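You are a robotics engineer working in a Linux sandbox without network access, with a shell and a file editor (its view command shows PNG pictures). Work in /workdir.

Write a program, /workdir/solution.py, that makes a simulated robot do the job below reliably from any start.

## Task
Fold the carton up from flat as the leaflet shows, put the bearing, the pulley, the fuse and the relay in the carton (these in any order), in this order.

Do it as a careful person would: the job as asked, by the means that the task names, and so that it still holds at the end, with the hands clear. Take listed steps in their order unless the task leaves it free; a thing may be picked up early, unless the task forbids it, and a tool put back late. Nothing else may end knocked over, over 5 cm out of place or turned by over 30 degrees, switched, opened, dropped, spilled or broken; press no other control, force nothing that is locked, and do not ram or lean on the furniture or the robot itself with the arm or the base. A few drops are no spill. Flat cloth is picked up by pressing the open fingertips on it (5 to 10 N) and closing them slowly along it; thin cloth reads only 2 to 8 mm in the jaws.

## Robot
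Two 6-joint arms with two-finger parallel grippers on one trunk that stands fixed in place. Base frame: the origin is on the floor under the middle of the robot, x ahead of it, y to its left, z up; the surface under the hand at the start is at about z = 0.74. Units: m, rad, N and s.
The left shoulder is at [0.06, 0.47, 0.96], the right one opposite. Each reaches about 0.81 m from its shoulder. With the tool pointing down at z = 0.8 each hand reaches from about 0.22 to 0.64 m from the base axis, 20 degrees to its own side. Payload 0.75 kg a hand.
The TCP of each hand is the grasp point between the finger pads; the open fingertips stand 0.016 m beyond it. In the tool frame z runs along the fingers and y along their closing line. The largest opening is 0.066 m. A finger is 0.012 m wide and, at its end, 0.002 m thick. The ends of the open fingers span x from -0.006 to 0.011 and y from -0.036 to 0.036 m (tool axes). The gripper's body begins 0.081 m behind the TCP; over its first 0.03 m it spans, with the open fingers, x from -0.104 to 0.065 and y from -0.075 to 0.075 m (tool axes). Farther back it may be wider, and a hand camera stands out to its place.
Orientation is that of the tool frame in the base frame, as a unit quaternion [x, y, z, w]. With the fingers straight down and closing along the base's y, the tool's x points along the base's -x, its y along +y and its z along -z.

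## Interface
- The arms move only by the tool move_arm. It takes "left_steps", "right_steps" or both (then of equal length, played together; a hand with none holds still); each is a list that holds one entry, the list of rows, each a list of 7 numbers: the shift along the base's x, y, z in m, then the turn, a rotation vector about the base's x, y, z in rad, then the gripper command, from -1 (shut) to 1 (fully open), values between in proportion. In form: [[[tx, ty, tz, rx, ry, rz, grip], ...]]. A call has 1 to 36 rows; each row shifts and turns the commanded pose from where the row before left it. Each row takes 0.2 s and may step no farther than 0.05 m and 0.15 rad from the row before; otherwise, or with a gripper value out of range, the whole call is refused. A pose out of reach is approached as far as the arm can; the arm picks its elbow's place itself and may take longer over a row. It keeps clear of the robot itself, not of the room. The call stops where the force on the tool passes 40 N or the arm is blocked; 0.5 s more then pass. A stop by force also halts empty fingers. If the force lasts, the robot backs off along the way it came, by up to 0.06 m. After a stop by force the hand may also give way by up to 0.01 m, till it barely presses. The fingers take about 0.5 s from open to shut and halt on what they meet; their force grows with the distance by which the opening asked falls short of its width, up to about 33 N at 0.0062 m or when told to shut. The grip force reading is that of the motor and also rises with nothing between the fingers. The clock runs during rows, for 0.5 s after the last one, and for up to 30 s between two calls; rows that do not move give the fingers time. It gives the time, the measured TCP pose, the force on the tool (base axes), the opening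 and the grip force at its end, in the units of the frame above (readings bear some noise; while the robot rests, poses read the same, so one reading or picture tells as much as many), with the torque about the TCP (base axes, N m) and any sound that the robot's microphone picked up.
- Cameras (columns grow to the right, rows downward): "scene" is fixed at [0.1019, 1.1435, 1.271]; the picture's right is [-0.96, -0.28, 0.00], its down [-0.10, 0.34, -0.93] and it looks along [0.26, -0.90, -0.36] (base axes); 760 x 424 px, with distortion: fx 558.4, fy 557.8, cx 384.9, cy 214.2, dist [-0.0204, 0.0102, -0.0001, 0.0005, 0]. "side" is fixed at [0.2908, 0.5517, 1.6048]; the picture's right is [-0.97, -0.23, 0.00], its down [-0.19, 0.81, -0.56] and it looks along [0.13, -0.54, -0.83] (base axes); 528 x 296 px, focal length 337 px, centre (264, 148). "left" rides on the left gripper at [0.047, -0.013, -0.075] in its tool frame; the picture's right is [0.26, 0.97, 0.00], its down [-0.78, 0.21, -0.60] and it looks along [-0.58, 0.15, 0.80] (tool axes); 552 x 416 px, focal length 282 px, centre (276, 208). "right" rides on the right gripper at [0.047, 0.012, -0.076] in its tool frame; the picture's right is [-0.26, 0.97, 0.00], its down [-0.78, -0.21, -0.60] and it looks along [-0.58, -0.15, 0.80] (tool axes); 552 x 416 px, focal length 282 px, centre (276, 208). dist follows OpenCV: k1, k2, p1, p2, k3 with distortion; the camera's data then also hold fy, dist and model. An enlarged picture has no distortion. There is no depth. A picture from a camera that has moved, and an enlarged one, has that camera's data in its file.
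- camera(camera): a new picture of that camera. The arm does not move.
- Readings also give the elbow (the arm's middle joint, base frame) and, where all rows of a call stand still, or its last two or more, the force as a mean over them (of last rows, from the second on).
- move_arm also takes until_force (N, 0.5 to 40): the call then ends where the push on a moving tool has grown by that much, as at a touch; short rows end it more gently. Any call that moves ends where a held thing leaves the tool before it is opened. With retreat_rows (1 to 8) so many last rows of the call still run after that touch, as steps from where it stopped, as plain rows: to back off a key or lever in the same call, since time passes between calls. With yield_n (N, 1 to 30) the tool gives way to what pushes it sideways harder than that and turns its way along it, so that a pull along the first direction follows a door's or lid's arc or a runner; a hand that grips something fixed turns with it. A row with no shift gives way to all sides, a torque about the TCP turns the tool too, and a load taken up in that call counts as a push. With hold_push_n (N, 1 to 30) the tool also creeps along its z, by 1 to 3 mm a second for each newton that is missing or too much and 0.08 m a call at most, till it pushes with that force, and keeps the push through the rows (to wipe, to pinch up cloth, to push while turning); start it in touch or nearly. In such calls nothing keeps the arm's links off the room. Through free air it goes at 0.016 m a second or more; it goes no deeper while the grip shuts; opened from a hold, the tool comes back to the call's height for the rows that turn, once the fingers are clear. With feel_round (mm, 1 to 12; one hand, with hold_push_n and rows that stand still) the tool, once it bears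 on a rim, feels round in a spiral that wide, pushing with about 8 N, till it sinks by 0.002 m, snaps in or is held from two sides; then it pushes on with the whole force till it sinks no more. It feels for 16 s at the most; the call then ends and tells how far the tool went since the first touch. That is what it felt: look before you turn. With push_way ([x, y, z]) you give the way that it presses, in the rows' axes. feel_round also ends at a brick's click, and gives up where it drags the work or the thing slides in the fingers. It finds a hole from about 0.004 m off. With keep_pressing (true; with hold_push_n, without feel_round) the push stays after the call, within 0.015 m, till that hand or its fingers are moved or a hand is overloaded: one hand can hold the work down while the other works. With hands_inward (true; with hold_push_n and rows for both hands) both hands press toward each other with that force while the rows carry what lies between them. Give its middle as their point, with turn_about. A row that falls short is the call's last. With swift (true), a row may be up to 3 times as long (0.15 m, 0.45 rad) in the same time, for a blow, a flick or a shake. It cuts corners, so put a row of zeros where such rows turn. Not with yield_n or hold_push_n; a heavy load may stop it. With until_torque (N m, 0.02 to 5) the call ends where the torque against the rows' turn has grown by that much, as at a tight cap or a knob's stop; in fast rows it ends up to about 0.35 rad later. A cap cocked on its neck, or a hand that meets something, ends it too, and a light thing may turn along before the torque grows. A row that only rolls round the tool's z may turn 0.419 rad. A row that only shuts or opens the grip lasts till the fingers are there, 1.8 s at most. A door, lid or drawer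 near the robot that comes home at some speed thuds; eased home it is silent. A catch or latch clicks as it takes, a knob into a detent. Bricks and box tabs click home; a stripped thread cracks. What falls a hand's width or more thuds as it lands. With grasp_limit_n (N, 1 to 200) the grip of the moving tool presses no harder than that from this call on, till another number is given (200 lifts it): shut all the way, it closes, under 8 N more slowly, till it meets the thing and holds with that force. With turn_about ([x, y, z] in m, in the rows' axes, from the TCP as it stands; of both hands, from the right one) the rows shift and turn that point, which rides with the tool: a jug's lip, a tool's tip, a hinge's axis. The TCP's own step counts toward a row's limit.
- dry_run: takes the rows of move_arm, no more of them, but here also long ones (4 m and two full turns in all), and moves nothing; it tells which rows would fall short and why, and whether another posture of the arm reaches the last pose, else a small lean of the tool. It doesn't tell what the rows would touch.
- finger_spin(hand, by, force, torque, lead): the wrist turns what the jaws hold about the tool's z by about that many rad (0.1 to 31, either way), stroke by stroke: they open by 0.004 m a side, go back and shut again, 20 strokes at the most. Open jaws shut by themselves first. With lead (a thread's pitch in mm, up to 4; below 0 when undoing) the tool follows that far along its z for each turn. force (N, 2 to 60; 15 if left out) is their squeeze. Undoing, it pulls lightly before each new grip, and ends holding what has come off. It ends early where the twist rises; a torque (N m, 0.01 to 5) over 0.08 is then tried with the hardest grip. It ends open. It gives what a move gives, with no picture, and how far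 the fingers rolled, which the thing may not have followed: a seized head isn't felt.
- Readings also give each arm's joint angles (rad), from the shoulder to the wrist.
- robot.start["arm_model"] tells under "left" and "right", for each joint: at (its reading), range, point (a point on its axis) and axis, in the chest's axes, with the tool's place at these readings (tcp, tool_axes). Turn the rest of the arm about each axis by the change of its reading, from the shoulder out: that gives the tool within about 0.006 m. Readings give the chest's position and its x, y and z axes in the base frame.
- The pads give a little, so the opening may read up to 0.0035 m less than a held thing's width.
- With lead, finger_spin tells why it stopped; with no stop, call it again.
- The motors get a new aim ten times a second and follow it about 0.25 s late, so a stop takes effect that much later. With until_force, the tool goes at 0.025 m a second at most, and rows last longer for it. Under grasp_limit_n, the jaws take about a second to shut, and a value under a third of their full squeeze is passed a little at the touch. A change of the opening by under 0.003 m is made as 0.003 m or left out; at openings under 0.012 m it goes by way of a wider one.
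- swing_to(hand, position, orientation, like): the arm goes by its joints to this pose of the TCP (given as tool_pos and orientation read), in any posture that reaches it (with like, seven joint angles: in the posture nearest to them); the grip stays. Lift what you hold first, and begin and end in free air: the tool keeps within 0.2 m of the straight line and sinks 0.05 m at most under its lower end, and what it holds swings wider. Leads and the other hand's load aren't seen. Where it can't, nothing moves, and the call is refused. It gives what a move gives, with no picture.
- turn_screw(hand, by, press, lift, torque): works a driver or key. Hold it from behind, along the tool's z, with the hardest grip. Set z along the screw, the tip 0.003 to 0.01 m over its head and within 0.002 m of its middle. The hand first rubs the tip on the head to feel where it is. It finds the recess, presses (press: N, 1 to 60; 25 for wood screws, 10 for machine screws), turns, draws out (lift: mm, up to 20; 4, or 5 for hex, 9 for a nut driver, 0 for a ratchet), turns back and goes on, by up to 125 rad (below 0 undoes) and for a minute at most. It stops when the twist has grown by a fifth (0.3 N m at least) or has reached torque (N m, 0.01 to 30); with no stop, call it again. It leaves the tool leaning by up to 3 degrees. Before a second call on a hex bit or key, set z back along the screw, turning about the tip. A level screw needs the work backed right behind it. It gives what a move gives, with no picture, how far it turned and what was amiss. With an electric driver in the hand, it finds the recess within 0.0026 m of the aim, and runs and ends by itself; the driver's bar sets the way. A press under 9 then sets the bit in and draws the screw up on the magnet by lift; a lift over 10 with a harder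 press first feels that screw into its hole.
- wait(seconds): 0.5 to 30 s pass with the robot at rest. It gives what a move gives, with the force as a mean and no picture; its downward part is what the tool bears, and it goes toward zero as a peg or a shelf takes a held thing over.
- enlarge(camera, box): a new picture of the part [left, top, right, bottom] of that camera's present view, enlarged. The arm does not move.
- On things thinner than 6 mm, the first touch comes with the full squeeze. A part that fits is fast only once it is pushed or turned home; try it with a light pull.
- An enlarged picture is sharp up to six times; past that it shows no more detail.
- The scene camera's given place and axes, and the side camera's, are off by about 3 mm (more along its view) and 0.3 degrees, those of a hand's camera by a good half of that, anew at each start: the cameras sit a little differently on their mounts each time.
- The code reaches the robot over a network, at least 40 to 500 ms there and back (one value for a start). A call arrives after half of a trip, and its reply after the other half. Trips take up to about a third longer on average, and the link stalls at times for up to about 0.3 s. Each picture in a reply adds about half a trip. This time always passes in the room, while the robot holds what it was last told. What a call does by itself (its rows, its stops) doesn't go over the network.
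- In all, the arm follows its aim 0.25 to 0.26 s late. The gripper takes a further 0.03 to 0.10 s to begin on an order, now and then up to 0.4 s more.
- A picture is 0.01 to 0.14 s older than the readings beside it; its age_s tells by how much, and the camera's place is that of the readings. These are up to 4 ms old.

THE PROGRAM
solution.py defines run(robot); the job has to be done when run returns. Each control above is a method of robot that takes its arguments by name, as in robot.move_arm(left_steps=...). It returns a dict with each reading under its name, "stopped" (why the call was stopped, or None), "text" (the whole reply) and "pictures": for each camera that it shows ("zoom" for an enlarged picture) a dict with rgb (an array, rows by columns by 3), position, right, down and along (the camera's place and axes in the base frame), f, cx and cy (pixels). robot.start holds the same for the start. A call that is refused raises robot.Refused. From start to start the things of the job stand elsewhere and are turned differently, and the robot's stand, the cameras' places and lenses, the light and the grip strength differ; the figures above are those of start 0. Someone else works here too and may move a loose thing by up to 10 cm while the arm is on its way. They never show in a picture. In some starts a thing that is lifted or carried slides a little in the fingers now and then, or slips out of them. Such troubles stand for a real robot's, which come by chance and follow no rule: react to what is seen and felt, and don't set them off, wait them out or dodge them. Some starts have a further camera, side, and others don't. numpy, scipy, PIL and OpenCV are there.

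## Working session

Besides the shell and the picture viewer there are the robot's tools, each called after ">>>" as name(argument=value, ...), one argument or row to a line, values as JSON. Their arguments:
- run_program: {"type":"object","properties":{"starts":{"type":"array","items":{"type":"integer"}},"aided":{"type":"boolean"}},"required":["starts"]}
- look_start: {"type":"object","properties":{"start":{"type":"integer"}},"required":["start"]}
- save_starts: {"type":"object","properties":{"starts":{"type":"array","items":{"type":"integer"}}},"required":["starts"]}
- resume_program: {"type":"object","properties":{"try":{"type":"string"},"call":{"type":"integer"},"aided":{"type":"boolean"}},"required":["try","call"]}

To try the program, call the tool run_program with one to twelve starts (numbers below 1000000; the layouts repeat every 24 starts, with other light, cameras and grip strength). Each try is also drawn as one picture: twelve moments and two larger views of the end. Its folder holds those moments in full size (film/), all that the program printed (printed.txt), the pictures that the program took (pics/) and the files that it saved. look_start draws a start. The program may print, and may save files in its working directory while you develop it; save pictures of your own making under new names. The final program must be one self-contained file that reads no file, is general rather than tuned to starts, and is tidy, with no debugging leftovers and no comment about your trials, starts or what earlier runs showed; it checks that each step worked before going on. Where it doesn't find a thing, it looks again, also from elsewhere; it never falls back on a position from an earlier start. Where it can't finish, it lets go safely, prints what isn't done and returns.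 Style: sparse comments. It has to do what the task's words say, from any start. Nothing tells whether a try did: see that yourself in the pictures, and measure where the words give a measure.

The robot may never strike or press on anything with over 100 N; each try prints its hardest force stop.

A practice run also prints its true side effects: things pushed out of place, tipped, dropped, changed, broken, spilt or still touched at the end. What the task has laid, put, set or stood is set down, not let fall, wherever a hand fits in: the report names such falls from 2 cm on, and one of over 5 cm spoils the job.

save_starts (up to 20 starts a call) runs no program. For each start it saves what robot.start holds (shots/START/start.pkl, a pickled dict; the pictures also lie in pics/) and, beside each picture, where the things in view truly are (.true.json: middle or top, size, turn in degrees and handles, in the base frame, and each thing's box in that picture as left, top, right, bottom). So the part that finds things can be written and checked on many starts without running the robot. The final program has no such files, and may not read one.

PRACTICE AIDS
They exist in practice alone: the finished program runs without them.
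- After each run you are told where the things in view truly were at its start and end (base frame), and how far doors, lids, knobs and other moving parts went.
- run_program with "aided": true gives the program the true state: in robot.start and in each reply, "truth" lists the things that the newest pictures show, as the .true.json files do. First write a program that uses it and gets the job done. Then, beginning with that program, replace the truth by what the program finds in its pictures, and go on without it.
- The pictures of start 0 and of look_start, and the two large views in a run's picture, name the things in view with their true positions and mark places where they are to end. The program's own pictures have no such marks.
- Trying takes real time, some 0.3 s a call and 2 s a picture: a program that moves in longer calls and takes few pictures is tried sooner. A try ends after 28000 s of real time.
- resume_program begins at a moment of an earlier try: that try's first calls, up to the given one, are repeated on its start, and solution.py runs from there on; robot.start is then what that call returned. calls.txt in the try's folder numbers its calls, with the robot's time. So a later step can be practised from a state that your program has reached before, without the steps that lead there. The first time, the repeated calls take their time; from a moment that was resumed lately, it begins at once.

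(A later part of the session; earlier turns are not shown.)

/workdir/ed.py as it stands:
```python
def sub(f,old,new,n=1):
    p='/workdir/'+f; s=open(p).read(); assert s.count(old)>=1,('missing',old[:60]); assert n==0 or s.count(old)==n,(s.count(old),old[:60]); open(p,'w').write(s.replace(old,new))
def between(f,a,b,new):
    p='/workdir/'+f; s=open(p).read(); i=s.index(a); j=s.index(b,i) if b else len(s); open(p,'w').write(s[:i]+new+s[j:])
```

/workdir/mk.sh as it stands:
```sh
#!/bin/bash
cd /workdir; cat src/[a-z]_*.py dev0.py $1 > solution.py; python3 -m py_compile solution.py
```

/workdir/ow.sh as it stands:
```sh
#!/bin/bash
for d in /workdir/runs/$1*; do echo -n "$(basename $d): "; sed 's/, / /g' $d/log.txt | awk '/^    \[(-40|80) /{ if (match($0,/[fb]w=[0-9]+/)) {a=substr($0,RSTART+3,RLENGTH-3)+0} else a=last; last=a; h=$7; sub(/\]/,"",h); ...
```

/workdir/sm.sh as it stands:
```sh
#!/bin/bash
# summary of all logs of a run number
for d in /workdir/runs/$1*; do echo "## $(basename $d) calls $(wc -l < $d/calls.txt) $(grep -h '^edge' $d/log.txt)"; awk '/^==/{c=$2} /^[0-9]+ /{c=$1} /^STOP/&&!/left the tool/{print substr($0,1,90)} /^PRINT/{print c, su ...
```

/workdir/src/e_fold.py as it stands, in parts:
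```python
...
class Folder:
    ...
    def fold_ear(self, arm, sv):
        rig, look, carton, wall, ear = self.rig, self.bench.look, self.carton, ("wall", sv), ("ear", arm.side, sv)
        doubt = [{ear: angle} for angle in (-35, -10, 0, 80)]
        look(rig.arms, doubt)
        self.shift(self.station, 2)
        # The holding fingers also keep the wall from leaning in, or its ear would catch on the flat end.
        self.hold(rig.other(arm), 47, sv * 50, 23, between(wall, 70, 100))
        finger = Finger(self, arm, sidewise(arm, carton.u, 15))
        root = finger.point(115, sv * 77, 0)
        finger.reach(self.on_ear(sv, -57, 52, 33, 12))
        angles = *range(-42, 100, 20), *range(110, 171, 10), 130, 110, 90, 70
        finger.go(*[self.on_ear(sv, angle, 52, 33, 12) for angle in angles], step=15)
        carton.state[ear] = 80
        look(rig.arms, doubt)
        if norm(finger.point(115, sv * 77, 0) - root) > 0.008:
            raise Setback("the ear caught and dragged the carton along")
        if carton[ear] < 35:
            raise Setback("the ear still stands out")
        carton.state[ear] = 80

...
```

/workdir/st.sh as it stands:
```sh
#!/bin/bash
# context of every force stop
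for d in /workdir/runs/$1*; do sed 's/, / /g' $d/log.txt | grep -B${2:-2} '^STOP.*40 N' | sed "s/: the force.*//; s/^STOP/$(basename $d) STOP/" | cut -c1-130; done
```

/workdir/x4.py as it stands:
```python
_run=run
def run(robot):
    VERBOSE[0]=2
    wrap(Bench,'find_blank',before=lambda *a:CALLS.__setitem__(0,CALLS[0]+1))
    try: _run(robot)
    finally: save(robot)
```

>>> resume_program(
  try="061_start13",
  call=220,
  aided=true,
)

```text
start 13: the program ran to its end; ended at 696 s after 143 calls; force stops 1, the hardest at 40 N; side effects: none; picture: runs/062_start13/film.png
truly, at the start (base frame, m): carton middle [0.489, 0.0, 0.741], turned -98.0 degrees; bearing middle [0.47, 0.335, 0.75], turned -13.0 degrees; carton inside top [0.493, 0.0, 0.743], turned -98.0 degrees; pulley middle [0.365, 0.371, 0.755], turned -135.0 degrees; fuse middle [0.446, -0.34, 0.754], turned 72.0 degrees; relay middle [0.439, -0.469, 0.756], turned -129.0 degrees; carton right front ear middle [0.366, -0.134, 0.741], turned to 0.0 degrees (shut 90.0, open 0.0); carton left front ear middle [0.405, 0.162, 0.741], turned to 0.0 degrees (shut 90.0, open 0.0); carton front wall middle [0.384, 0.014, 0.741], turned to 0.0 degrees (shut 90.0, open 0.0); carton right wall top middle [0.465, -0.178, 0.741], turned to 0.0 degrees (shut 90.0, open 0.0); carton right inner wall middle [0.461, -0.21, 0.741], turned to 0.0 degrees (shut 90.0, open 0.0); carton right outer wall middle [0.469, -0.146, 0.741], turned to 0.0 degrees (shut 90.0, open 0.0); carton left outer wall middle [0.508, 0.146, 0.741], turned to 0.0 degrees (shut 90.0, open 0.0); carton left wall top middle [0.513, 0.178, 0.741], turned to 0.0 degrees (shut 90.0, open 0.0); carton left inner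 wall middle [0.517, 0.21, 0.741], turned to 0.0 degrees (shut 90.0, open 0.0); carton right back ear middle [0.572, -0.162, 0.741], turned to 0.0 degrees (shut 90.0, open 0.0)
truly, at the end (base frame, m): carton middle [0.395, -0.008, 0.741], turned -90.0 degrees; bearing middle [0.467, 0.42, 0.75], turned -13.0 degrees; carton inside top [0.399, -0.008, 0.743], turned -90.0 degrees; pulley middle [0.365, 0.371, 0.755], turned -135.0 degrees; fuse middle [0.555, -0.433, 0.754], turned 71.0 degrees; relay middle [0.439, -0.469, 0.756], turned -129.0 degrees; carton right wall top middle [0.395, -0.123, 0.799], turned to 92.3 degrees (shut 90.0, open 0.0); carton left wall top middle [0.394, 0.107, 0.799], turned to 92.8 degrees (shut 90.0, open 0.0); carton right outer wall middle [0.395, -0.126, 0.771], turned to 89.5 degrees (shut 90.0, open 0.0); carton left outer wall middle [0.394, 0.111, 0.771], turned to 89.5 degrees (shut 90.0, open 0.0); carton right inner wall middle [0.395, -0.119, 0.771], turned to 87.0 degrees (shut 90.0, open 0.0); carton right back ear middle [0.437, -0.123, 0.77], turned to 89.6 degrees (shut 90.0, open 0.0); carton right front ear middle [0.353, -0.123, 0.77], turned to 89.6 degrees (shut 90.0, open 0.0); carton left inner wall middle [0.394, 0.103, 0.771], turned to 86.5 degrees (shut 90.0, open 0.0); carton left front ear middle [0.352, 0.107, 0.77], turned to 89.6 degrees (shut 90.0, open 0.0); carton left back ear middle [0.436, 0.107, 0.77], turned to 89.6 degrees (shut 90.0, open 0.0)
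truly, parts that move: carton right front ear turns from 90 (shut) to 0 (open) degrees: 0 at the start, -78.8 to 90 on the way, 89.6 at the end; carton left front ear turns from 90 (shut) to 0 (open) degrees: 0 at the start, -78.8 to 90 on the way, 89.6 at the end; carton front wall turns from 90 (shut) to 0 (open) degrees: 0 at the start, 0 to 161.3 on the way, 89.2 at the end; carton right wall top turns from 90 (shut) to 0 (open) degrees: 0 at the start, 0 to 99.1 on the way, 92.3 at the end; carton right inner wall turns from 90 (shut) to 0 (open) degrees: 0 at the start, 0 to 110 on the way, 87 at the end; carton right outer wall turns from 90 (shut) to 0 (open) degrees: 0 at the start, -2 to 90.4 on the way, 89.5 at the end; carton left outer wall turns from 90 (shut) to 0 (open) degrees: 0 at the start, -0.1 to 90.4 on the way, 89.5 at the end; carton left wall top turns from 90 (shut) to 0 (open) degrees: 0 at the start, 0 to 98.6 on the way, 92.8 at the end
```

```bash
cd /workdir; grep -v "^    \(\[\|rock\)" runs/062_start13/log.txt | cut -c1-170 | head -90
```

```text
== 0 fold the left front ear in
3 look lr [391, -3] -0.1 z1.6 q0.94 n506 lfe=-40 | c=[392, -7] -1 lbe=-34 lfe=-42 rbe=-38 rfe=-42
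3 look lr [391, -3] -0.1 z1.6 q0.94 n504 | c=[392, -7] -1 
  press r z3.3 v-51 F[-2, -4, 18] r0.44 bw=93 fw=90
9 look l [391, -3] -0.5 z0.8 q0.91 n226 fw=89 | c=[392, -7] -1 bw=93 fw=90 lbe=-34 lfe=-42 rbe=-38 rfe=-42
14 look lr [390, -4] -0.5 z1.5 q0.94 n456 lfe=79 | c=[391, -8] -1 bw=93 fw=86 lbe=-34 lfe=74 rbe=-38 rfe=-42
14 fold_ear left -1  | 
== 14 fold the left back ear in
14 look lr [390, -4] -0.5 z1.5 q0.94 n455 lbe=-33 | c=[391, -8] -1 bw=93 fw=86 lbe=-34 lfe=74 rbe=-38 rfe=-42
14 look lr [390, -4] -0.5 z1.5 q0.94 n455 | c=[391, -8] -1 
  press r z2.9 v48 F[0, -2, 18] r0.51 bw=92
19 look l [391, -2] -0.4 z0.5 q0.90 n199 bw=91 | c=[392, -6] -1 bw=92 fw=86 lbe=-34 lfe=74 rbe=-38 rfe=-42
24 look lr [392, -4] -0.5 z1.2 q0.97 n443 lbe=83 | c=[393, -8] -1 bw=86 fw=86 lbe=78 lfe=74 rbe=-38 rfe=-42
24 fold_ear left 1  | 
== 24 fold the right front ear in
24 look lr [392, -4] -0.4 z1.2 q0.97 n442 rfe=-42 | c=[393, -8] -1 bw=86 fw=86 lbe=78 lfe=74 rbe=-38 rfe=-42
24 look lr [392, -4] -0.4 z1.1 q0.98 n441 | c=[393, -8] -1 
  press l z4.2 v-53 F[-4, 6, 18] r0.45 
29 look r [393, -4] -0.7 z0.7 q0.98 n183 fw=84 | c=[393, -8] -1 bw=86 fw=86 lbe=78 lfe=74 rbe=-38 rfe=-42
34 look lr [392, -4] -0.5 z0.9 q0.97 n412 rfe=82 | c=[393, -8] -1 bw=86 fw=84 lbe=78 lfe=74 rbe=-38 rfe=78
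34 fold_ear right -1  | 
== 34 fold the right back ear in
34 look lr [392, -4] -0.5 z0.9 q0.98 n413 rbe=-37 | c=[393, -8] -1 bw=86 fw=84 lbe=78 lfe=74 rbe=-38 rfe=78
34 look lr [392, -4] -0.5 z0.9 q0.98 n413 | c=[393, -8] -1 
  press l z4.3 v47 F[-7, 7, 18] r0.51 
39 look r [393, -5] -0.5 z0.6 q0.98 n179 bw=84 | c=[393, -8] -1 bw=86 fw=84 lbe=78 lfe=74 rbe=-38 rfe=78
44 look lr [392, -4] -0.5 z0.6 q0.98 n384 rbe=85 | c=[393, -7] -1 bw=83 fw=84 lbe=78 lfe=73 rbe=82 rfe=78
44 fold_ear right 1  | 
== 44 roll the left end over
44 look lr [392, -4] -0.5 z0.6 q0.98 n384 low=-0 lwt=5 liw=-5 | c=[393, -7] -1 bw=83 fw=84 lbe=78 lfe=73 rbe=82 rfe=78
44 look lr [392, -4] -0.5 z0.6 q0.98 n384 | c=[393, -7] -1 
  press r z2.9 v-4 F[-4, -4, 17] r0.47 
49 look l [392, -3] -0.3 z0.5 q0.96 n179 | c=[393, -7] -1 
49 look l [392, -3] -0.3 z0.5 q0.96 n179 low=-1 lwt=8 liw=-7 | c=[393, -7] -1 bw=83 fw=84 lbe=78 lfe=73 rbe=82 rfe=78
  plant [246, -4, 0] ground 0.3 F 15
57 lift_flap left  | 
59 look l [393, -3] -0.5 z0.5 q0.89 n187 low=0 lwt=24 liw=2 | c=[394, -7] -1 bw=83 fw=84 lbe=78 lfe=73 lwt=26 rbe=82 rfe=78
59 look l [393, -3] -0.6 z0.5 q0.94 n187 low=1 lwt=25 liw=0 | c=[394, -7] -1 bw=83 fw=84 lbe=78 lfe=73 lwt=26 rbe=82 rfe=78
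65 raise_end left  | 
67 look l [393, -3] -0.6 z0.5 q0.98 n152 low=38 lwt=41 liw=-5 | c=[394, -7] -1 bw=82 fw=80 lbe=78 lfe=75 liw=4 low=40 lwt=27 rbe=82 rfe=78
70 push_wall left -1  | 
73 push_wall left 1  | 
  TXT 81 heard: click, click
84 roll_end left  | 
87 look lr [393, -4] 0.3 z-0.6 q0.96 n459 low=82 lwt=87 liw=40 | c=[394, -8] 0 bw=91 fw=91 lbe=90 lfe=90 liw=99 low=90 lwt=80 rbe=82 rfe=78
  seat [-113, -2, 60] [-6, 6, 24] liw=86 lwt=93
94 seat_end left  | 
== 94 roll the right end over
97 look lr [393, -3] 0.3 z-0.0 q0.94 n467 row=0 rwt=3 riw=-5 | c=[394, -7] 0 bw=91 fw=91 lbe=90 lfe=90 liw=86 low=90 lwt=93 rbe=82 rfe=78
97 look lr [393, -3] 0.3 z-0.0 q0.93 n468 | c=[394, -7] 0 
  press l z4.2 v-3 F[-8, 9, 20] r0.48 
102 look r [393, -3] 0.2 z0.2 q0.93 n225 | c=[394, -8] 0 
102 look r [393, -3] 0.2 z0.2 q0.92 n228 row=0 rwt=4 riw=-5 | c=[394, -8] 0 bw=91 fw=91 lbe=90 lfe=90 liw=86 low=90 lwt=93 rbe=82 rfe=78
  plant [245, -2, 0] ground -1.2 F 13
110 lift_flap right  | 
112 look r [393, -3] 0.4 z0.3 q0.86 n243 row=0 rwt=18 riw=-2 | c=[395, -8] 0 bw=90 fw=89 lbe=90 lfe=90 liw=86 low=90 lwt=93 rbe=82 rfe=78 rwt=17
112 look r [394, -3] 0.5 z0.3 q0.89 n243 row=1 rwt=19 riw=-5 | c=[395, -8] 0 bw=90 fw=89 lbe=90 lfe=90 liw=86 low=90 lwt=93 rbe=82 rfe=78 rwt=17
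118 raise_end right  | 
120 look r [394, -3] 0.5 z0.5 q0.93 n226 row=36 rwt=90 riw=17 | c=[395, -9] 0 bw=88 fw=88 lbe=90 lfe=90 liw=86 low=90 lwt=93 rbe=89 rfe=89 row=39 rwt=18
  TXT 128 heard: click, click
131 roll_end right  | 
134 look lr [393, -2] 0.8 z-0.2 q0.94 n569 row=83 rwt=76 riw=96 | c=[395, -7] 0 bw=88 fw=88 lbe=90 lfe=90 liw=86 low=90 lwt=93 rbe=90 rfe=90 riw=98 row=90 rwt=81
  seat [112, -4, 59] [3, 3, 23] bw=89 fw=89 riw=87 rwt=92
140 seat_end right  | 
```

```bash
cd /workdir; python3 - <<'EOF'
from ed import *
sub('src/e_fold.py',"47, sv * 50, 23","47, sv * 55, 23")
EOF
./mk.sh x4.py
```

```text
(no output)
```

>>> run_program(
  starts=[17,18,20,22,23,4],
  aided=true,
)

```text
start 17: the program ran to its end; ended at 940 s after 436 calls; force stops 0; side effects: none; picture: runs/063_start17/film.png
truly, at the start (base frame, m): carton middle [0.406, 0.07, 0.741], turned 112.0 degrees; bearing middle [0.605, 0.306, 0.75], turned 21.0 degrees; carton inside top [0.402, 0.068, 0.743], turned 112.0 degrees; pulley middle [0.417, 0.356, 0.755], turned -20.0 degrees; fuse middle [0.333, -0.316, 0.754], turned -131.0 degrees; relay middle [0.449, -0.28, 0.756], turned -161.0 degrees; carton left back ear middle [0.365, -0.108, 0.741], turned to 0.0 degrees (shut 90.0, open 0.0); carton left outer wall middle [0.461, -0.067, 0.741], turned to 0.0 degrees (shut 90.0, open 0.0); carton left wall top middle [0.473, -0.097, 0.741], turned to 0.0 degrees (shut 90.0, open 0.0); carton back wall middle [0.308, 0.03, 0.741], turned to 0.0 degrees (shut 90.0, open 0.0); carton left inner wall middle [0.485, -0.126, 0.741], turned to 0.0 degrees (shut 90.0, open 0.0); carton right outer wall middle [0.35, 0.207, 0.741], turned to 0.0 degrees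 (shut 90.0, open 0.0); carton right back ear middle [0.253, 0.17, 0.741], turned to 0.0 degrees (shut 90.0, open 0.0); carton right wall top middle [0.338, 0.237, 0.741], turned to 0.0 degrees (shut 90.0, open 0.0); carton right inner wall middle [0.326, 0.266, 0.741], turned to 0.0 degrees (shut 90.0, open 0.0); carton right front ear middle [0.446, 0.248, 0.741], turned to 0.0 degrees (shut 90.0, open 0.0)
truly, at the end (base frame, m): carton middle [0.41, 0.001, 0.741], turned 91.0 degrees; bearing middle [0.372, 0.059, 0.753], turned 27.0 degrees; carton inside top [0.406, 0.001, 0.743], turned 91.0 degrees; pulley middle [0.438, 0.058, 0.758], turned -12.0 degrees; fuse middle [0.409, -0.061, 0.757], turned -178.0 degrees; relay middle [0.4, 0.0, 0.759], turned -180.0 degrees; carton right wall top middle [0.409, 0.116, 0.799], turned to 92.6 degrees (shut 90.0, open 0.0); carton left wall top middle [0.412, -0.114, 0.799], turned to 92.7 degrees (shut 90.0, open 0.0); carton right outer wall middle [0.409, 0.119, 0.771], turned to 89.5 degrees (shut 90.0, open 0.0); carton left outer wall middle [0.412, -0.118, 0.771], turned to 89.5 degrees (shut 90.0, open 0.0); carton right inner wall middle [0.409, 0.112, 0.771], turned to 86.7 degrees (shut 90.0, open 0.0); carton left inner wall middle [0.412, -0.111, 0.771], turned to 86.6 degrees (shut 90.0, open 0.0); carton left back ear middle [0.37, -0.115, 0.77], turned to 89.6 degrees (shut 90.0, open 0.0); carton right back ear middle [0.367, 0.115, 0.77], turned to 89.6 degrees (shut 90.0, open 0.0); carton right front ear middle [0.451, 0.117, 0.77], turned to 89.6 degrees (shut 90.0, open 0.0); carton left front ear middle [0.454, -0.114, 0.77], turned to 89.6 degrees (shut 90.0, open 0.0)
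truly, parts that move: carton left back ear turns from 90 (shut) to 0 (open) degrees: 0 at the start, -76.3 to 90 on the way, 89.6 at the end; carton left outer wall turns from 90 (shut) to 0 (open) degrees: 0 at the start, -2.4 to 90.5 on the way, 89.5 at the end; carton left wall top turns from 90 (shut) to 0 (open) degrees: 0 at the start, 0 to 99.7 on the way, 92.7 at the end; carton back wall turns from 90 (shut) to 0 (open) degrees: 0 at the start, 0 to 160.7 on the way, 89.4 at the end; carton left inner wall turns from 90 (shut) to 0 (open) degrees: 0 at the start, 0 to 110.5 on the way, 86.6 at the end; carton right outer wall turns from 90 (shut) to 0 (open) degrees: 0 at the start, -0.1 to 90.5 on the way, 89.5 at the end; carton right back ear turns from 90 (shut) to 0 (open) degrees: 0 at the start, -76.3 to 90 on the way, 89.6 at the end; carton right wall top turns from 90 (shut) to 0 (open) degrees: 0 at the start, 0 to 99.2 on the way, 92.6 at the end
The carton is folded and holds all four parts.

start 18: the program ran to its end; ended at 782 s after 452 calls; force stops 0; side effects: none; picture: runs/063_start18/film.png
truly, at the start (base frame, m): carton middle [0.452, 0.069, 0.741], turned -90.0 degrees; bearing middle [0.371, 0.34, 0.75], turned -65.0 degrees; carton inside top [0.456, 0.069, 0.743], turned -90.0 degrees; pulley middle [0.547, 0.337, 0.755], turned 0.0 degrees; fuse middle [0.352, -0.235, 0.754], turned -25.0 degrees; relay middle [0.453, -0.266, 0.756], turned 180.0 degrees; carton right front ear middle [0.348, -0.08, 0.741], turned to 0.0 degrees (shut 90.0, open 0.0); carton right wall top middle [0.452, -0.111, 0.741], turned to 0.0 degrees (shut 90.0, open 0.0); carton right outer wall middle [0.452, -0.079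, 0.741], turned to 0.0 degrees (shut 90.0, open 0.0); carton right inner wall middle [0.452, -0.143, 0.741], turned to 0.0 degrees (shut 90.0, open 0.0); carton front wall middle [0.347, 0.069, 0.741], turned to 0.0 degrees (shut 90.0, open 0.0); carton left front ear middle [0.349, 0.219, 0.741], turned to 0.0 degrees (shut 90.0, open 0.0); carton left wall top middle [0.453, 0.249, 0.741], turned to 0.0 degrees (shut 90.0, open 0.0); carton left inner wall middle [0.453, 0.28, 0.741], turned to 0.0 degrees (shut 90.0, open 0.0); carton left outer wall middle [0.453, 0.216, 0.741], turned to 0.0 degrees (shut 90.0, open 0.0); carton right back ear middle [0.556, -0.081, 0.741], turned to 0.0 degrees (shut 90.0, open 0.0)
truly, at the end (base frame, m): carton middle [0.405, -0.006, 0.741], turned -92.0 degrees; bearing middle [0.369, 0.05, 0.753], turned -58.0 degrees; carton inside top [0.409, -0.006, 0.743], turned -92.0 degrees; pulley middle [0.437, 0.049, 0.758], turned 4.0 degrees; fuse middle [0.398, -0.066, 0.757], turned -1.0 degrees; relay middle [0.395, -0.007, 0.759], turned 178.0 degrees; carton right wall top middle [0.402, -0.121, 0.799], turned to 92.3 degrees (shut 90.0, open 0.0); carton left wall top middle [0.408, 0.109, 0.799], turned to 92.4 degrees (shut 90.0, open 0.0); carton right outer wall middle [0.402, -0.125, 0.771], turned to 89.5 degrees (shut 90.0, open 0.0); carton left outer wall middle [0.409, 0.112, 0.771], turned to 89.5 degrees (shut 90.0, open 0.0); carton right inner wall middle [0.402, -0.117, 0.771], turned to 87.0 degrees (shut 90.0, open 0.0); carton left inner wall middle [0.408, 0.105, 0.771], turned to 86.9 degrees (shut 90.0, open 0.0); carton right back ear middle [0.444, -0.122, 0.77], turned to 89.6 degrees (shut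 90.0, open 0.0); carton left front ear middle [0.366, 0.11, 0.77], turned to 89.6 degrees (shut 90.0, open 0.0); carton left back ear middle [0.451, 0.108, 0.77], turned to 89.6 degrees (shut 90.0, open 0.0); carton front wall middle [0.328, -0.004, 0.771], turned to 89.3 degrees (shut 90.0, open 0.0)
truly, parts that move: carton right front ear turns from 90 (shut) to 0 (open) degrees: 0 at the start, -69.3 to 90 on the way, 89.6 at the end; carton right wall top turns from 90 (shut) to 0 (open) degrees: 0 at the start, 0 to 98.6 on the way, 92.3 at the end; carton right outer wall turns from 90 (shut) to 0 (open) degrees: 0 at the start, -2.2 to 90.5 on the way, 89.5 at the end; carton right inner wall turns from 90 (shut) to 0 (open) degrees: 0 at the start, 0 to 113.4 on the way, 87 at the end; carton front wall turns from 90 (shut) to 0 (open) degrees: 0 at the start, 0 to 158.9 on the way, 89.3 at the end; carton left front ear turns from 90 (shut) to 0 (open) degrees: 0 at the start, -69.3 to 90.7 on the way, 89.6 at the end; carton left wall top turns from 90 (shut) to 0 (open) degrees: 0 at the start, 0 to 99 on the way, 92.4 at the end; carton left inner wall turns from 90 (shut) to 0 (open) degrees: 0 at the start, -0.1 to 113.8 on the way, 86.9 at the end
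The carton is folded and holds all four parts.

start 20: the program ran to its end; ended at 681 s after 415 calls; force stops 0; side effects: none; picture: runs/063_start20/film.png
truly, at the start (base frame, m): carton middle [0.48, 0.051, 0.741], turned -119.0 degrees; bearing middle [0.575, 0.407, 0.75], turned -175.0 degrees; carton inside top [0.483, 0.049, 0.743], turned -119.0 degrees; pulley middle [0.386, 0.297, 0.755], turned 13.0 degrees; fuse middle [0.602, -0.366, 0.754], turned -69.0 degrees; relay middle [0.377, -0.419, 0.756], turned 149.0 degrees; carton right inner wall middle [0.377, -0.134, 0.741], turned to 0.0 degrees (shut 90.0, open 0.0); carton right wall top middle [0.393, -0.106, 0.741], turned to 0.0 degrees (shut 90.0, open 0.0); carton left front ear middle [0.461, 0.233, 0.741], turned to 0.0 degrees (shut 90.0, open 0.0); carton front wall middle [0.388, 0.103, 0.741], turned to 0.0 degrees (shut 90.0, open 0.0); carton right outer wall middle [0.409, -0.078, 0.741], turned to 0.0 degrees (shut 90.0, open 0.0); carton right back ear middle [0.499, -0.13, 0.741], turned to 0.0 degrees (shut 90.0, open 0.0); carton right front ear middle [0.316, -0.029, 0.741], turned to 0.0 degrees (shut 90.0, open 0.0); carton left outer wall middle [0.551, 0.18, 0.741], turned to 0.0 degrees (shut 90.0, open 0.0); carton left wall top middle [0.567, 0.209, 0.741], turned to 0.0 degrees (shut 90.0, open 0.0); carton left inner wall middle [0.583, 0.237, 0.741], turned to 0.0 degrees (shut 90.0, open 0.0)
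truly, at the end (base frame, m): carton middle [0.405, 0.001, 0.741], turned -86.0 degrees; bearing middle [0.365, 0.055, 0.753], turned -163.0 degrees; carton inside top [0.409, 0.002, 0.743], turned -86.0 degrees; pulley middle [0.428, 0.06, 0.758], turned 26.0 degrees; fuse middle [0.405, -0.058, 0.757], turned 5.0 degrees; relay middle [0.395, 0.004, 0.759], turned -175.0 degrees; carton left wall top middle [0.397, 0.116, 0.799], turned to 92.1 degrees (shut 90.0, open 0.0); carton right wall top middle [0.413, -0.114, 0.799], turned to 92.2 degrees (shut 90.0, open 0.0); carton left outer wall middle [0.396, 0.12, 0.771], turned to 89.5 degrees (shut 90.0, open 0.0); carton right outer wall middle [0.414, -0.117, 0.771], turned to 89.5 degrees (shut 90.0, open 0.0); carton left inner wall middle [0.397, 0.112, 0.771], turned to 87.2 degrees (shut 90.0, open 0.0); carton left back ear middle [0.439, 0.119, 0.77], turned to 89.6 degrees (shut 90.0, open 0.0); carton left front ear middle [0.354, 0.113, 0.77], turned to 89.6 degrees (shut 90.0, open 0.0); carton right inner wall middle [0.413, -0.11, 0.771], turned to 87.1 degrees (shut 90.0, open 0.0); carton right front ear middle [0.371, -0.117, 0.77], turned to 89.6 degrees (shut 90.0, open 0.0); carton right back ear middle [0.456, -0.11, 0.77], turned to 89.6 degrees (shut 90.0, open 0.0)
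truly, parts that move: carton right inner wall turns from 90 (shut) to 0 (open) degrees: 0 at the start, 0 to 112 on the way, 87.1 at the end; carton right wall top turns from 90 (shut) to 0 (open) degrees: 0 at the start, -0.5 to 99 on the way, 92.2 at the end; carton left front ear turns from 90 (shut) to 0 (open) degrees: 0 at the start, -75 to 93.8 on the way, 89.6 at the end; carton front wall turns from 90 (shut) to 0 (open) degrees: 0 at the start, 0 to 160.3 on the way, 89.3 at the end; carton right outer wall turns from 90 (shut) to 0 (open) degrees: 0 at the start, -2.1 to 90.5 on the way, 89.5 at the end; carton right back ear turns from 90 (shut) to 0 (open) degrees: 0 at the start, -72.3 to 90.1 on the way, 89.6 at the end; carton right front ear turns from 90 (shut) to 0 (open) degrees: 0 at the start, -75 to 90.1 on the way, 89.6 at the end; carton left outer wall turns from 90 (shut) to 0 (open) degrees: 0 at the start, -0.2 to 90.8 on the way, 89.5 at the end
The carton is folded and holds all four parts.

start 22: the program ran to its end; ended at 719 s after 439 calls; force stops 2, the hardest at 40 N; side effects: none; picture: runs/063_start22/film.png
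truly, at the start (base frame, m): carton middle [0.387, 0.041, 0.741], turned -87.0 degrees; bearing middle [0.319, 0.31, 0.75], turned -17.0 degrees; carton inside top [0.391, 0.041, 0.743], turned -87.0 degrees; pulley middle [0.31, 0.403, 0.755], turned -13.0 degrees; fuse middle [0.399, -0.374, 0.754], turned 105.0 degrees; relay middle [0.625, -0.201, 0.756], turned 36.0 degrees; carton right outer wall middle [0.395, -0.107, 0.741], turned to 0.0 degrees (shut 90.0, open 0.0); carton right front ear middle [0.291, -0.114, 0.741], turned to 0.0 degrees (shut 90.0, open 0.0); carton right wall top middle [0.396, -0.139, 0.741], turned to 0.0 degrees (shut 90.0, open 0.0); carton right inner wall middle [0.398, -0.171, 0.741], turned to 0.0 degrees (shut 90.0, open 0.0); carton front wall middle [0.281, 0.035, 0.741], turned to 0.0 degrees (shut 90.0, open 0.0); carton right back ear middle [0.499, -0.103, 0.741], turned to 0.0 degrees (shut 90.0, open 0.0); carton back wall middle [0.492, 0.046, 0.741], turned to 0.0 degrees (shut 90.0, open 0.0); carton left wall top middle [0.378, 0.22, 0.741], turned to 0.0 degrees (shut 90.0, open 0.0); carton left inner wall middle [0.376, 0.252, 0.741], turned to 0.0 degrees (shut 90.0, open 0.0); carton left outer wall middle [0.379, 0.188, 0.741], turned to 0.0 degrees (shut 90.0, open 0.0)
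truly, at the end (base frame, m): carton middle [0.399, 0.005, 0.741], turned -87.0 degrees; bearing middle [0.364, 0.061, 0.753], turned -7.0 degrees; carton inside top [0.403, 0.005, 0.743], turned -87.0 degrees; pulley middle [0.424, 0.062, 0.758], turned 6.0 degrees; fuse middle [0.391, -0.056, 0.757], turned 2.0 degrees; relay middle [0.399, 0.005, 0.759], turned -1.0 degrees; carton right wall top middle [0.404, -0.111, 0.799], turned to 91.6 degrees (shut 90.0, open 0.0); carton left wall top middle [0.393, 0.12, 0.799], turned to 91.5 degrees (shut 90.0, open 0.0); carton right outer wall middle [0.405, -0.114, 0.771], turned to 89.5 degrees (shut 90.0, open 0.0); carton left outer wall middle [0.393, 0.123, 0.771], turned to 89.5 degrees (shut 90.0, open 0.0); carton right inner wall middle [0.404, -0.107, 0.771], turned to 87.7 degrees (shut 90.0, open 0.0); carton right front ear middle [0.362, -0.113, 0.77], turned to 89.6 degrees (shut 90.0, open 0.0); carton left inner wall middle [0.393, 0.116, 0.771], turned to 87.8 degrees (shut 90.0, open 0.0); carton left back ear middle [0.435, 0.122, 0.77], turned to 89.6 degrees (shut 90.0, open 0.0); carton left front ear middle [0.351, 0.117, 0.77], turned to 89.6 degrees (shut 90.0, open 0.0); carton front wall middle [0.322, 0.001, 0.771], turned to 89.3 degrees (shut 90.0, open 0.0)
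truly, parts that move: carton right outer wall turns from 90 (shut) to 0 (open) degrees: 0 at the start, -2.1 to 90.5 on the way, 89.5 at the end; carton right front ear turns from 90 (shut) to 0 (open) degrees: 0 at the start, -64.2 to 90 on the way, 89.6 at the end; carton right wall top turns from 90 (shut) to 0 (open) degrees: 0 at the start, 0 to 99.7 on the way, 91.6 at the end; carton right inner wall turns from 90 (shut) to 0 (open) degrees: 0 at the start, 0 to 112.4 on the way, 87.7 at the end; carton front wall turns from 90 (shut) to 0 (open) degrees: 0 at the start, -0.1 to 157.7 on the way, 89.3 at the end; carton right back ear turns from 90 (shut) to 0 (open) degrees: 0 at the start, -53.4 to 90 on the way, 89.6 at the end; carton back wall turns from 90 (shut) to 0 (open) degrees: 0 at the start, 0 to 154.4 on the way, 89.3 at the end; carton left wall top turns from 90 (shut) to 0 (open) degrees: 0 at the start, 0 to 98.4 on the way, 91.5 at the end
Trying to raise the back wall: stopped in row 3 (left hand): the force on the tool passed its limit at 40 N (the readings are from after the stop).
Trying to raise the back wall: stopped in row 2 (right hand): the force on the tool passed its limit at 40 N (the readings are from after the stop).
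The carton is folded and holds all four parts.

start 23: the program ran to its end; ended at 785 s after 428 calls; force stops 0; side effects: none; picture: runs/063_start23/film.png
truly, at the start (base frame, m): carton middle [0.465, 0.088, 0.741], turned -101.0 degrees; bearing middle [0.316, 0.353, 0.75], turned 84.0 degrees; carton inside top [0.469, 0.088, 0.743], turned -101.0 degrees; pulley middle [0.542, 0.345, 0.755], turned -56.0 degrees; fuse middle [0.462, -0.309, 0.754], turned 44.0 degrees; relay middle [0.592, -0.282, 0.756], turned 54.0 degrees; carton right front ear middle [0.334, -0.038, 0.741], turned to 0.0 degrees (shut 90.0, open 0.0); carton right wall top middle [0.43, -0.088, 0.741], turned to 0.0 degrees (shut 90.0, open 0.0); carton right outer wall middle [0.436, -0.056, 0.741], turned to 0.0 degrees (shut 90.0, open 0.0); carton right inner wall middle [0.424, -0.119, 0.741], turned to 0.0 degrees (shut 90.0, open 0.0); carton left front ear middle [0.393, 0.256, 0.741], turned to 0.0 degrees (shut 90.0, open 0.0); carton front wall middle [0.362, 0.109, 0.741], turned to 0.0 degrees (shut 90.0, open 0.0); carton right back ear middle [0.538, -0.079, 0.741], turned to 0.0 degrees (shut 90.0, open 0.0); carton left outer wall middle [0.495, 0.233, 0.741], turned to 0.0 degrees (shut 90.0, open 0.0); carton left wall top middle [0.501, 0.265, 0.741], turned to 0.0 degrees (shut 90.0, open 0.0); carton left inner wall middle [0.507, 0.296, 0.741], turned to 0.0 degrees (shut 90.0, open 0.0)
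truly, at the end (base frame, m): carton middle [0.402, 0.007, 0.741], turned -89.0 degrees; bearing middle [0.367, 0.065, 0.753], turned 94.0 degrees; carton inside top [0.406, 0.007, 0.743], turned -89.0 degrees; pulley middle [0.432, 0.064, 0.758], turned -49.0 degrees; fuse middle [0.399, -0.053, 0.757], turned 1.0 degrees; relay middle [0.406, 0.008, 0.759], turned 3.0 degrees; carton right wall top middle [0.405, -0.108, 0.799], turned to 92.5 degrees (shut 90.0, open 0.0); carton left wall top middle [0.4, 0.122, 0.799], turned to 91.3 degrees (shut 90.0, open 0.0); carton right outer wall middle [0.405, -0.111, 0.771], turned to 89.5 degrees (shut 90.0, open 0.0); carton left outer wall middle [0.4, 0.126, 0.771], turned to 89.5 degrees (shut 90.0, open 0.0); carton right inner wall middle [0.404, -0.104, 0.771], turned to 86.8 degrees (shut 90.0, open 0.0); carton right front ear middle [0.362, -0.109, 0.77], turned to 89.6 degrees (shut 90.0, open 0.0); carton left inner wall middle [0.4, 0.119, 0.771], turned to 88.0 degrees (shut 90.0, open 0.0); carton right back ear middle [0.447, -0.107, 0.77], turned to 89.6 degrees (shut 90.0, open 0.0); carton left front ear middle [0.358, 0.122, 0.77], turned to 89.6 degrees (shut 90.0, open 0.0); carton left back ear middle [0.442, 0.123, 0.77], turned to 89.6 degrees (shut 90.0, open 0.0)
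truly, parts that move: carton right front ear turns from 90 (shut) to 0 (open) degrees: 0 at the start, -76 to 90 on the way, 89.6 at the end; carton right wall top turns from 90 (shut) to 0 (open) degrees: 0 at the start, -0.5 to 98.7 on the way, 92.5 at the end; carton right outer wall turns from 90 (shut) to 0 (open) degrees: 0 at the start, -2.2 to 90.5 on the way, 89.5 at the end; carton right inner wall turns from 90 (shut) to 0 (open) degrees: 0 at the start, 0 to 112.7 on the way, 86.8 at the end; carton left front ear turns from 90 (shut) to 0 (open) degrees: 0 at the start, -76 to 90 on the way, 89.6 at the end; carton front wall turns from 90 (shut) to 0 (open) degrees: 0 at the start, 0 to 160.6 on the way, 89.3 at the end; carton right back ear turns from 90 (shut) to 0 (open) degrees: 0 at the start, -71.6 to 90 on the way, 89.6 at the end; carton left outer wall turns from 90 (shut) to 0 (open) degrees: 0 at the start, -0.1 to 90.5 on the way, 89.5 at the end
The carton is folded and holds all four parts.

start 4: the program ran to its end; ended at 714 s after 405 calls; force stops 0; side effects: none; picture: runs/063_start4/film.png
truly, at the start (base frame, m): carton middle [0.412, -0.015, 0.741], turned -88.0 degrees; bearing middle [0.458, 0.274, 0.75], turned 107.0 degrees; carton inside top [0.416, -0.014, 0.743], turned -88.0 degrees; pulley middle [0.488, 0.381, 0.755], turned 166.0 degrees; fuse middle [0.283, -0.354, 0.754], turned 149.0 degrees; relay middle [0.627, -0.362, 0.756], turned 27.0 degrees; carton left front ear middle [0.302, 0.131, 0.741], turned to 0.0 degrees (shut 90.0, open 0.0); carton left outer wall middle [0.407, 0.133, 0.741], turned to 0.0 degrees (shut 90.0, open 0.0); carton left wall top middle [0.405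, 0.165, 0.741], turned to 0.0 degrees (shut 90.0, open 0.0); carton left inner wall middle [0.404, 0.197, 0.741], turned to 0.0 degrees (shut 90.0, open 0.0); carton right front ear middle [0.314, -0.168, 0.741], turned to 0.0 degrees (shut 90.0, open 0.0); carton front wall middle [0.307, -0.019, 0.741], turned to 0.0 degrees (shut 90.0, open 0.0); carton right outer wall middle [0.418, -0.162, 0.741], turned to 0.0 degrees (shut 90.0, open 0.0); carton right wall top middle [0.42, -0.194, 0.741], turned to 0.0 degrees (shut 90.0, open 0.0); carton right inner wall middle [0.421, -0.226, 0.741], turned to 0.0 degrees (shut 90.0, open 0.0); carton left back ear middle [0.511, 0.139, 0.741], turned to 0.0 degrees (shut 90.0, open 0.0)
truly, at the end (base frame, m): carton middle [0.404, 0.009, 0.741], turned -88.0 degrees; bearing middle [0.364, 0.064, 0.753], turned 117.0 degrees; carton inside top [0.408, 0.009, 0.743], turned -88.0 degrees; pulley middle [0.433, 0.067, 0.758], turned 179.0 degrees; fuse middle [0.403, -0.052, 0.757], turned -180.0 degrees; relay middle [0.411, 0.015, 0.759], turned 4.0 degrees; carton left wall top middle [0.401, 0.124, 0.799], turned to 92.2 degrees (shut 90.0, open 0.0); carton right wall top middle [0.408, -0.106, 0.799], turned to 91.2 degrees (shut 90.0, open 0.0); carton left outer wall middle [0.401, 0.128, 0.771], turned to 89.5 degrees (shut 90.0, open 0.0); carton right outer wall middle [0.408, -0.109, 0.771], turned to 89.5 degrees (shut 90.0, open 0.0); carton left inner wall middle [0.401, 0.121, 0.771], turned to 87.1 degrees (shut 90.0, open 0.0); carton left front ear middle [0.359, 0.123, 0.77], turned to 89.6 degrees (shut 90.0, open 0.0); carton right inner wall middle [0.407, -0.102, 0.771], turned to 88.1 degrees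 (shut 90.0, open 0.0); carton left back ear middle [0.443, 0.126, 0.77], turned to 89.6 degrees (shut 90.0, open 0.0); carton right front ear middle [0.365, -0.107, 0.77], turned to 89.6 degrees (shut 90.0, open 0.0); carton right back ear middle [0.45, -0.105, 0.77], turned to 89.6 degrees (shut 90.0, open 0.0)
truly, parts that move: carton left front ear turns from 90 (shut) to 0 (open) degrees: 0 at the start, -75.3 to 90.3 on the way, 89.6 at the end; carton left outer wall turns from 90 (shut) to 0 (open) degrees: 0 at the start, -0.1 to 90.5 on the way, 89.5 at the end; carton left wall top turns from 90 (shut) to 0 (open) degrees: 0 at the start, 0 to 99.4 on the way, 92.2 at the end; carton left inner wall turns from 90 (shut) to 0 (open) degrees: 0 at the start, -0.1 to 112 on the way, 87.1 at the end; carton right front ear turns from 90 (shut) to 0 (open) degrees: 0 at the start, -75.3 to 90 on the way, 89.6 at the end; carton front wall turns from 90 (shut) to 0 (open) degrees: 0 at the start, 0 to 160.4 on the way, 89.3 at the end; carton right outer wall turns from 90 (shut) to 0 (open) degrees: 0 at the start, -1.9 to 90.5 on the way, 89.5 at the end; carton right wall top turns from 90 (shut) to 0 (open) degrees: 0 at the start, 0 to 99.8 on the way, 91.2 at the end
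The carton is folded and holds all four parts.
```

```bash
cd /workdir; ./ow.sh 063; ./sm.sh 063; ./st.sh 063_start22 10 | cut -c1-170; grep -h "look.*[fb]w=.*|" runs/063*/log.txt | grep "look lr" | grep -v "w=[0-9] \|w=-\?[0-9] \|w=[123][0-9] " | cut -c1-140
```

```text
063_start17: 147(h28 F22) 155(h23 F23) 161(h19 F23) -> 91 | 148(h27 F25) 160(h20 F24) -> 89 | 
063_start18: 145(h25 F21) 149(h23 F25) 159(h18 F23) -> 86 | 149(h27 F26) 159(h20 F23) -> 88 | 
063_start20: 147(h25 F22) 154(h21 F22) 160(h17 F24) -> 86 | 148(h28 F25) 160(h20 F21) -> 86 | 
063_start22: 149(h20 F26) 158(h16 F23) -> 84 | 148(h25 F23) 154(h22 F22) -> 86 | 
063_start23: 147(h28 F21) 154(h24 F23) 161(h18 F24) -> 88 | 148(h28 F25) 159(h20 F23) -> 87 | 
063_start4: 147(h27 F22) 153(h22 F23) 160(h17 F23) -> 88 | 146(h29 F13) 150(h27 F28) 159(h20 F24) -> 88 | 
## 063_start17 calls 436 edge 0.244
434 The carton is folded and holds all four parts.
## 063_start18 calls 452 edge 0.288
450 The carton is folded and holds all four parts.
## 063_start20 calls 415 edge 0.292
413 The carton is folded and holds all four parts.
## 063_start22 calls 439 edge 0.204
STOP 113 stopped in row 3 (left hand): the force on the tool passed its limit at 40 N (the
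108 raise the back wall: stopped in row 3 (left hand): the force on the tool passed its limit at 40 N 
STOP 170 stopped in row 2 (right hand): the force on the tool passed its limit at 40 N (th
161 raise the back wall: stopped in row 2 (right hand): the force on the tool passed its limit at 40 N 
437 The carton is folded and holds all four parts.
## 063_start23 calls 428 edge 0.244
426 The carton is folded and holds all four parts.
## 063_start4 calls 405 edge 0.208
403 The carton is folded and holds all four parts.
    [-40 -38 32] at [-34 -44 23] w45 [-10 -8 22] 15 fw=144 lfe=-18 rfe=-19
    [-40 -35 28] at [-34 -42 20] w45 [-13 -12 26] 13 fw=149 lfe=-33 rfe=-34
    [-40 -34 25] at [-34 -40 16] w45 [-9 -8 23] 14 fw=158 lfe=-64 rfe=-64
    [-40 -100 48] at [-40 -99 47] w45 [6 9 -7] 15 fw=84 lfe=-33 rfe=-33
105 overfold_wall right -1 -40  | 
108 look lr [438 -7] 5.4 z1.3 q0.98 n461 fw=85 rfe=-33 lfe=-32 | c=[437 -5] 5 fw=84 lfe=-33 rfe=-33
== 108 raise the back wall
108 look lr [438 -7] 5.4 z1.2 q0.98 n461 bw=0 rbe=-0 lbe=1 | c=[437 -5] 5 fw=84 lfe=-33 rfe=-33
108 look lr [438 -7] 5.4 z1.2 q0.98 n460 | c=[437 -5] 5 
  press l z6.7 v-24 F[-3 3 16] r0.41 r z2.8 v-46 F[-4 -4 17] r0.41 
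063_start22 STOP 113 stopped in row 3 (left hand)
--
155 look r [385 -4] 1.0 z0.6 q0.97 n229 bw=19 rbe=8 | c=[384 -2] 1 bw=18 fw=84 lfe=-32 rbe=8 rfe=-32
  press r z2.4 v-36 F[-2 -4 18] r0.50 fw=83
161 look l [386 -1] 1.0 z0.6 q0.96 n180 | c=[385 2] 1 
    [80 129 10] at [81 131 12] w66 [14 -8 -4] 19 bw=21
    [80 125 20] at [81 125 24] w62 [16 -5 -6] 18 bw=34
    [80 116 32] at [81 115 35] w56 [17 -7 -6] 19 bw=50
    [80 105 41] at [81 105 42] w50 [17 -7 -6] 19 bw=61
    [80 86 48] at [81 86 49] w46 [16 -6 -5] 17 bw=81 rbe=9
    [80 71 50] at [82 70 49] w46 [16 -6 -6] 21 bw=100
    [80 59 47] at [82 62 48] w46 [14 -5 -5] 24 bw=109 rbe=8
063_start22 STOP 170 stopped in row 2 (right hand)
161 look lr [430, -1] 1.7 z1.0 q0.94 n444 fw=92 rfe=-37 lfe=-38 | c=[432, -1] 2 fw=91 lfe=-37 rfe=-37
219 look lr [397, 2] 0.3 z1.7 q0.94 n526 bw=89 rbe=-34 lbe=-32 | c=[399, 2] 0 bw=89 fw=90 lbe=-33 lfe=-37 rbe=-36 rfe=-37
177 look lr [435, 2] 3.4 z1.1 q0.95 n456 fw=86 rfe=-33 lfe=-33 | c=[438, 4] 3 fw=86 lfe=-33 rfe=-33
234 look lr [396, -1] -1.4 z1.3 q0.96 n444 bw=87 rbe=-32 lbe=-30 | c=[399, 1] -2 bw=88 fw=85 lbe=-32 lfe=-33 rbe=-34 rfe=-33
131 look lr [439, -6] 2.5 z0.9 q0.96 n450 fw=87 rfe=-35 lfe=-35 | c=[437, -7] 3 fw=86 lfe=-35 rfe=-35
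188 look lr [397, 1] 1.5 z1.3 q0.95 n453 bw=85 rbe=-33 lbe=-31 | c=[395, 0] 2 bw=86 fw=85 lbe=-32 lfe=-35 rbe=-34 rfe=-35
108 look lr [438, -7] 5.4 z1.3 q0.98 n461 fw=85 rfe=-33 lfe=-32 | c=[437, -5] 5 fw=84 lfe=-33 rfe=-33
177 look lr [358, -5] 8.8 z0.6 q0.97 n426 bw=62 rbe=10 lbe=1 | c=[356, -3] 9 bw=62 fw=83 lfe=-32 rbe=9 rfe=-32
207 look lr [393, 2] 2.3 z1.7 q0.96 n538 bw=85 rbe=-27 lbe=-26 | c=[392, 4] 2 bw=86 fw=84 lbe=-28 lfe=-32 rbe=-29 rfe=-32
153 look lr [438, 6] 2.6 z1.0 q0.96 n464 fw=89 rfe=-36 lfe=-36 | c=[437, 9] 2 fw=88 lfe=-36 rfe=-36
211 look lr [399, 6] 0.1 z1.3 q0.96 n519 bw=86 rbe=-33 lbe=-30 | c=[398, 8] 0 bw=87 fw=87 lbe=-32 lfe=-36 rbe=-34 rfe=-36
124 look lr [437, 5] 2.3 z1.2 q0.97 n465 fw=88 rfe=-35 lfe=-35 | c=[435, 5] 3 fw=88 lfe=-36 rfe=-36
183 look lr [395, 3] -1.4 z1.3 q0.96 n520 bw=87 rbe=-34 lbe=-31 | c=[392, 3] -1 bw=88 fw=86 lbe=-32 lfe=-36 rbe=-35 rfe=-36
```

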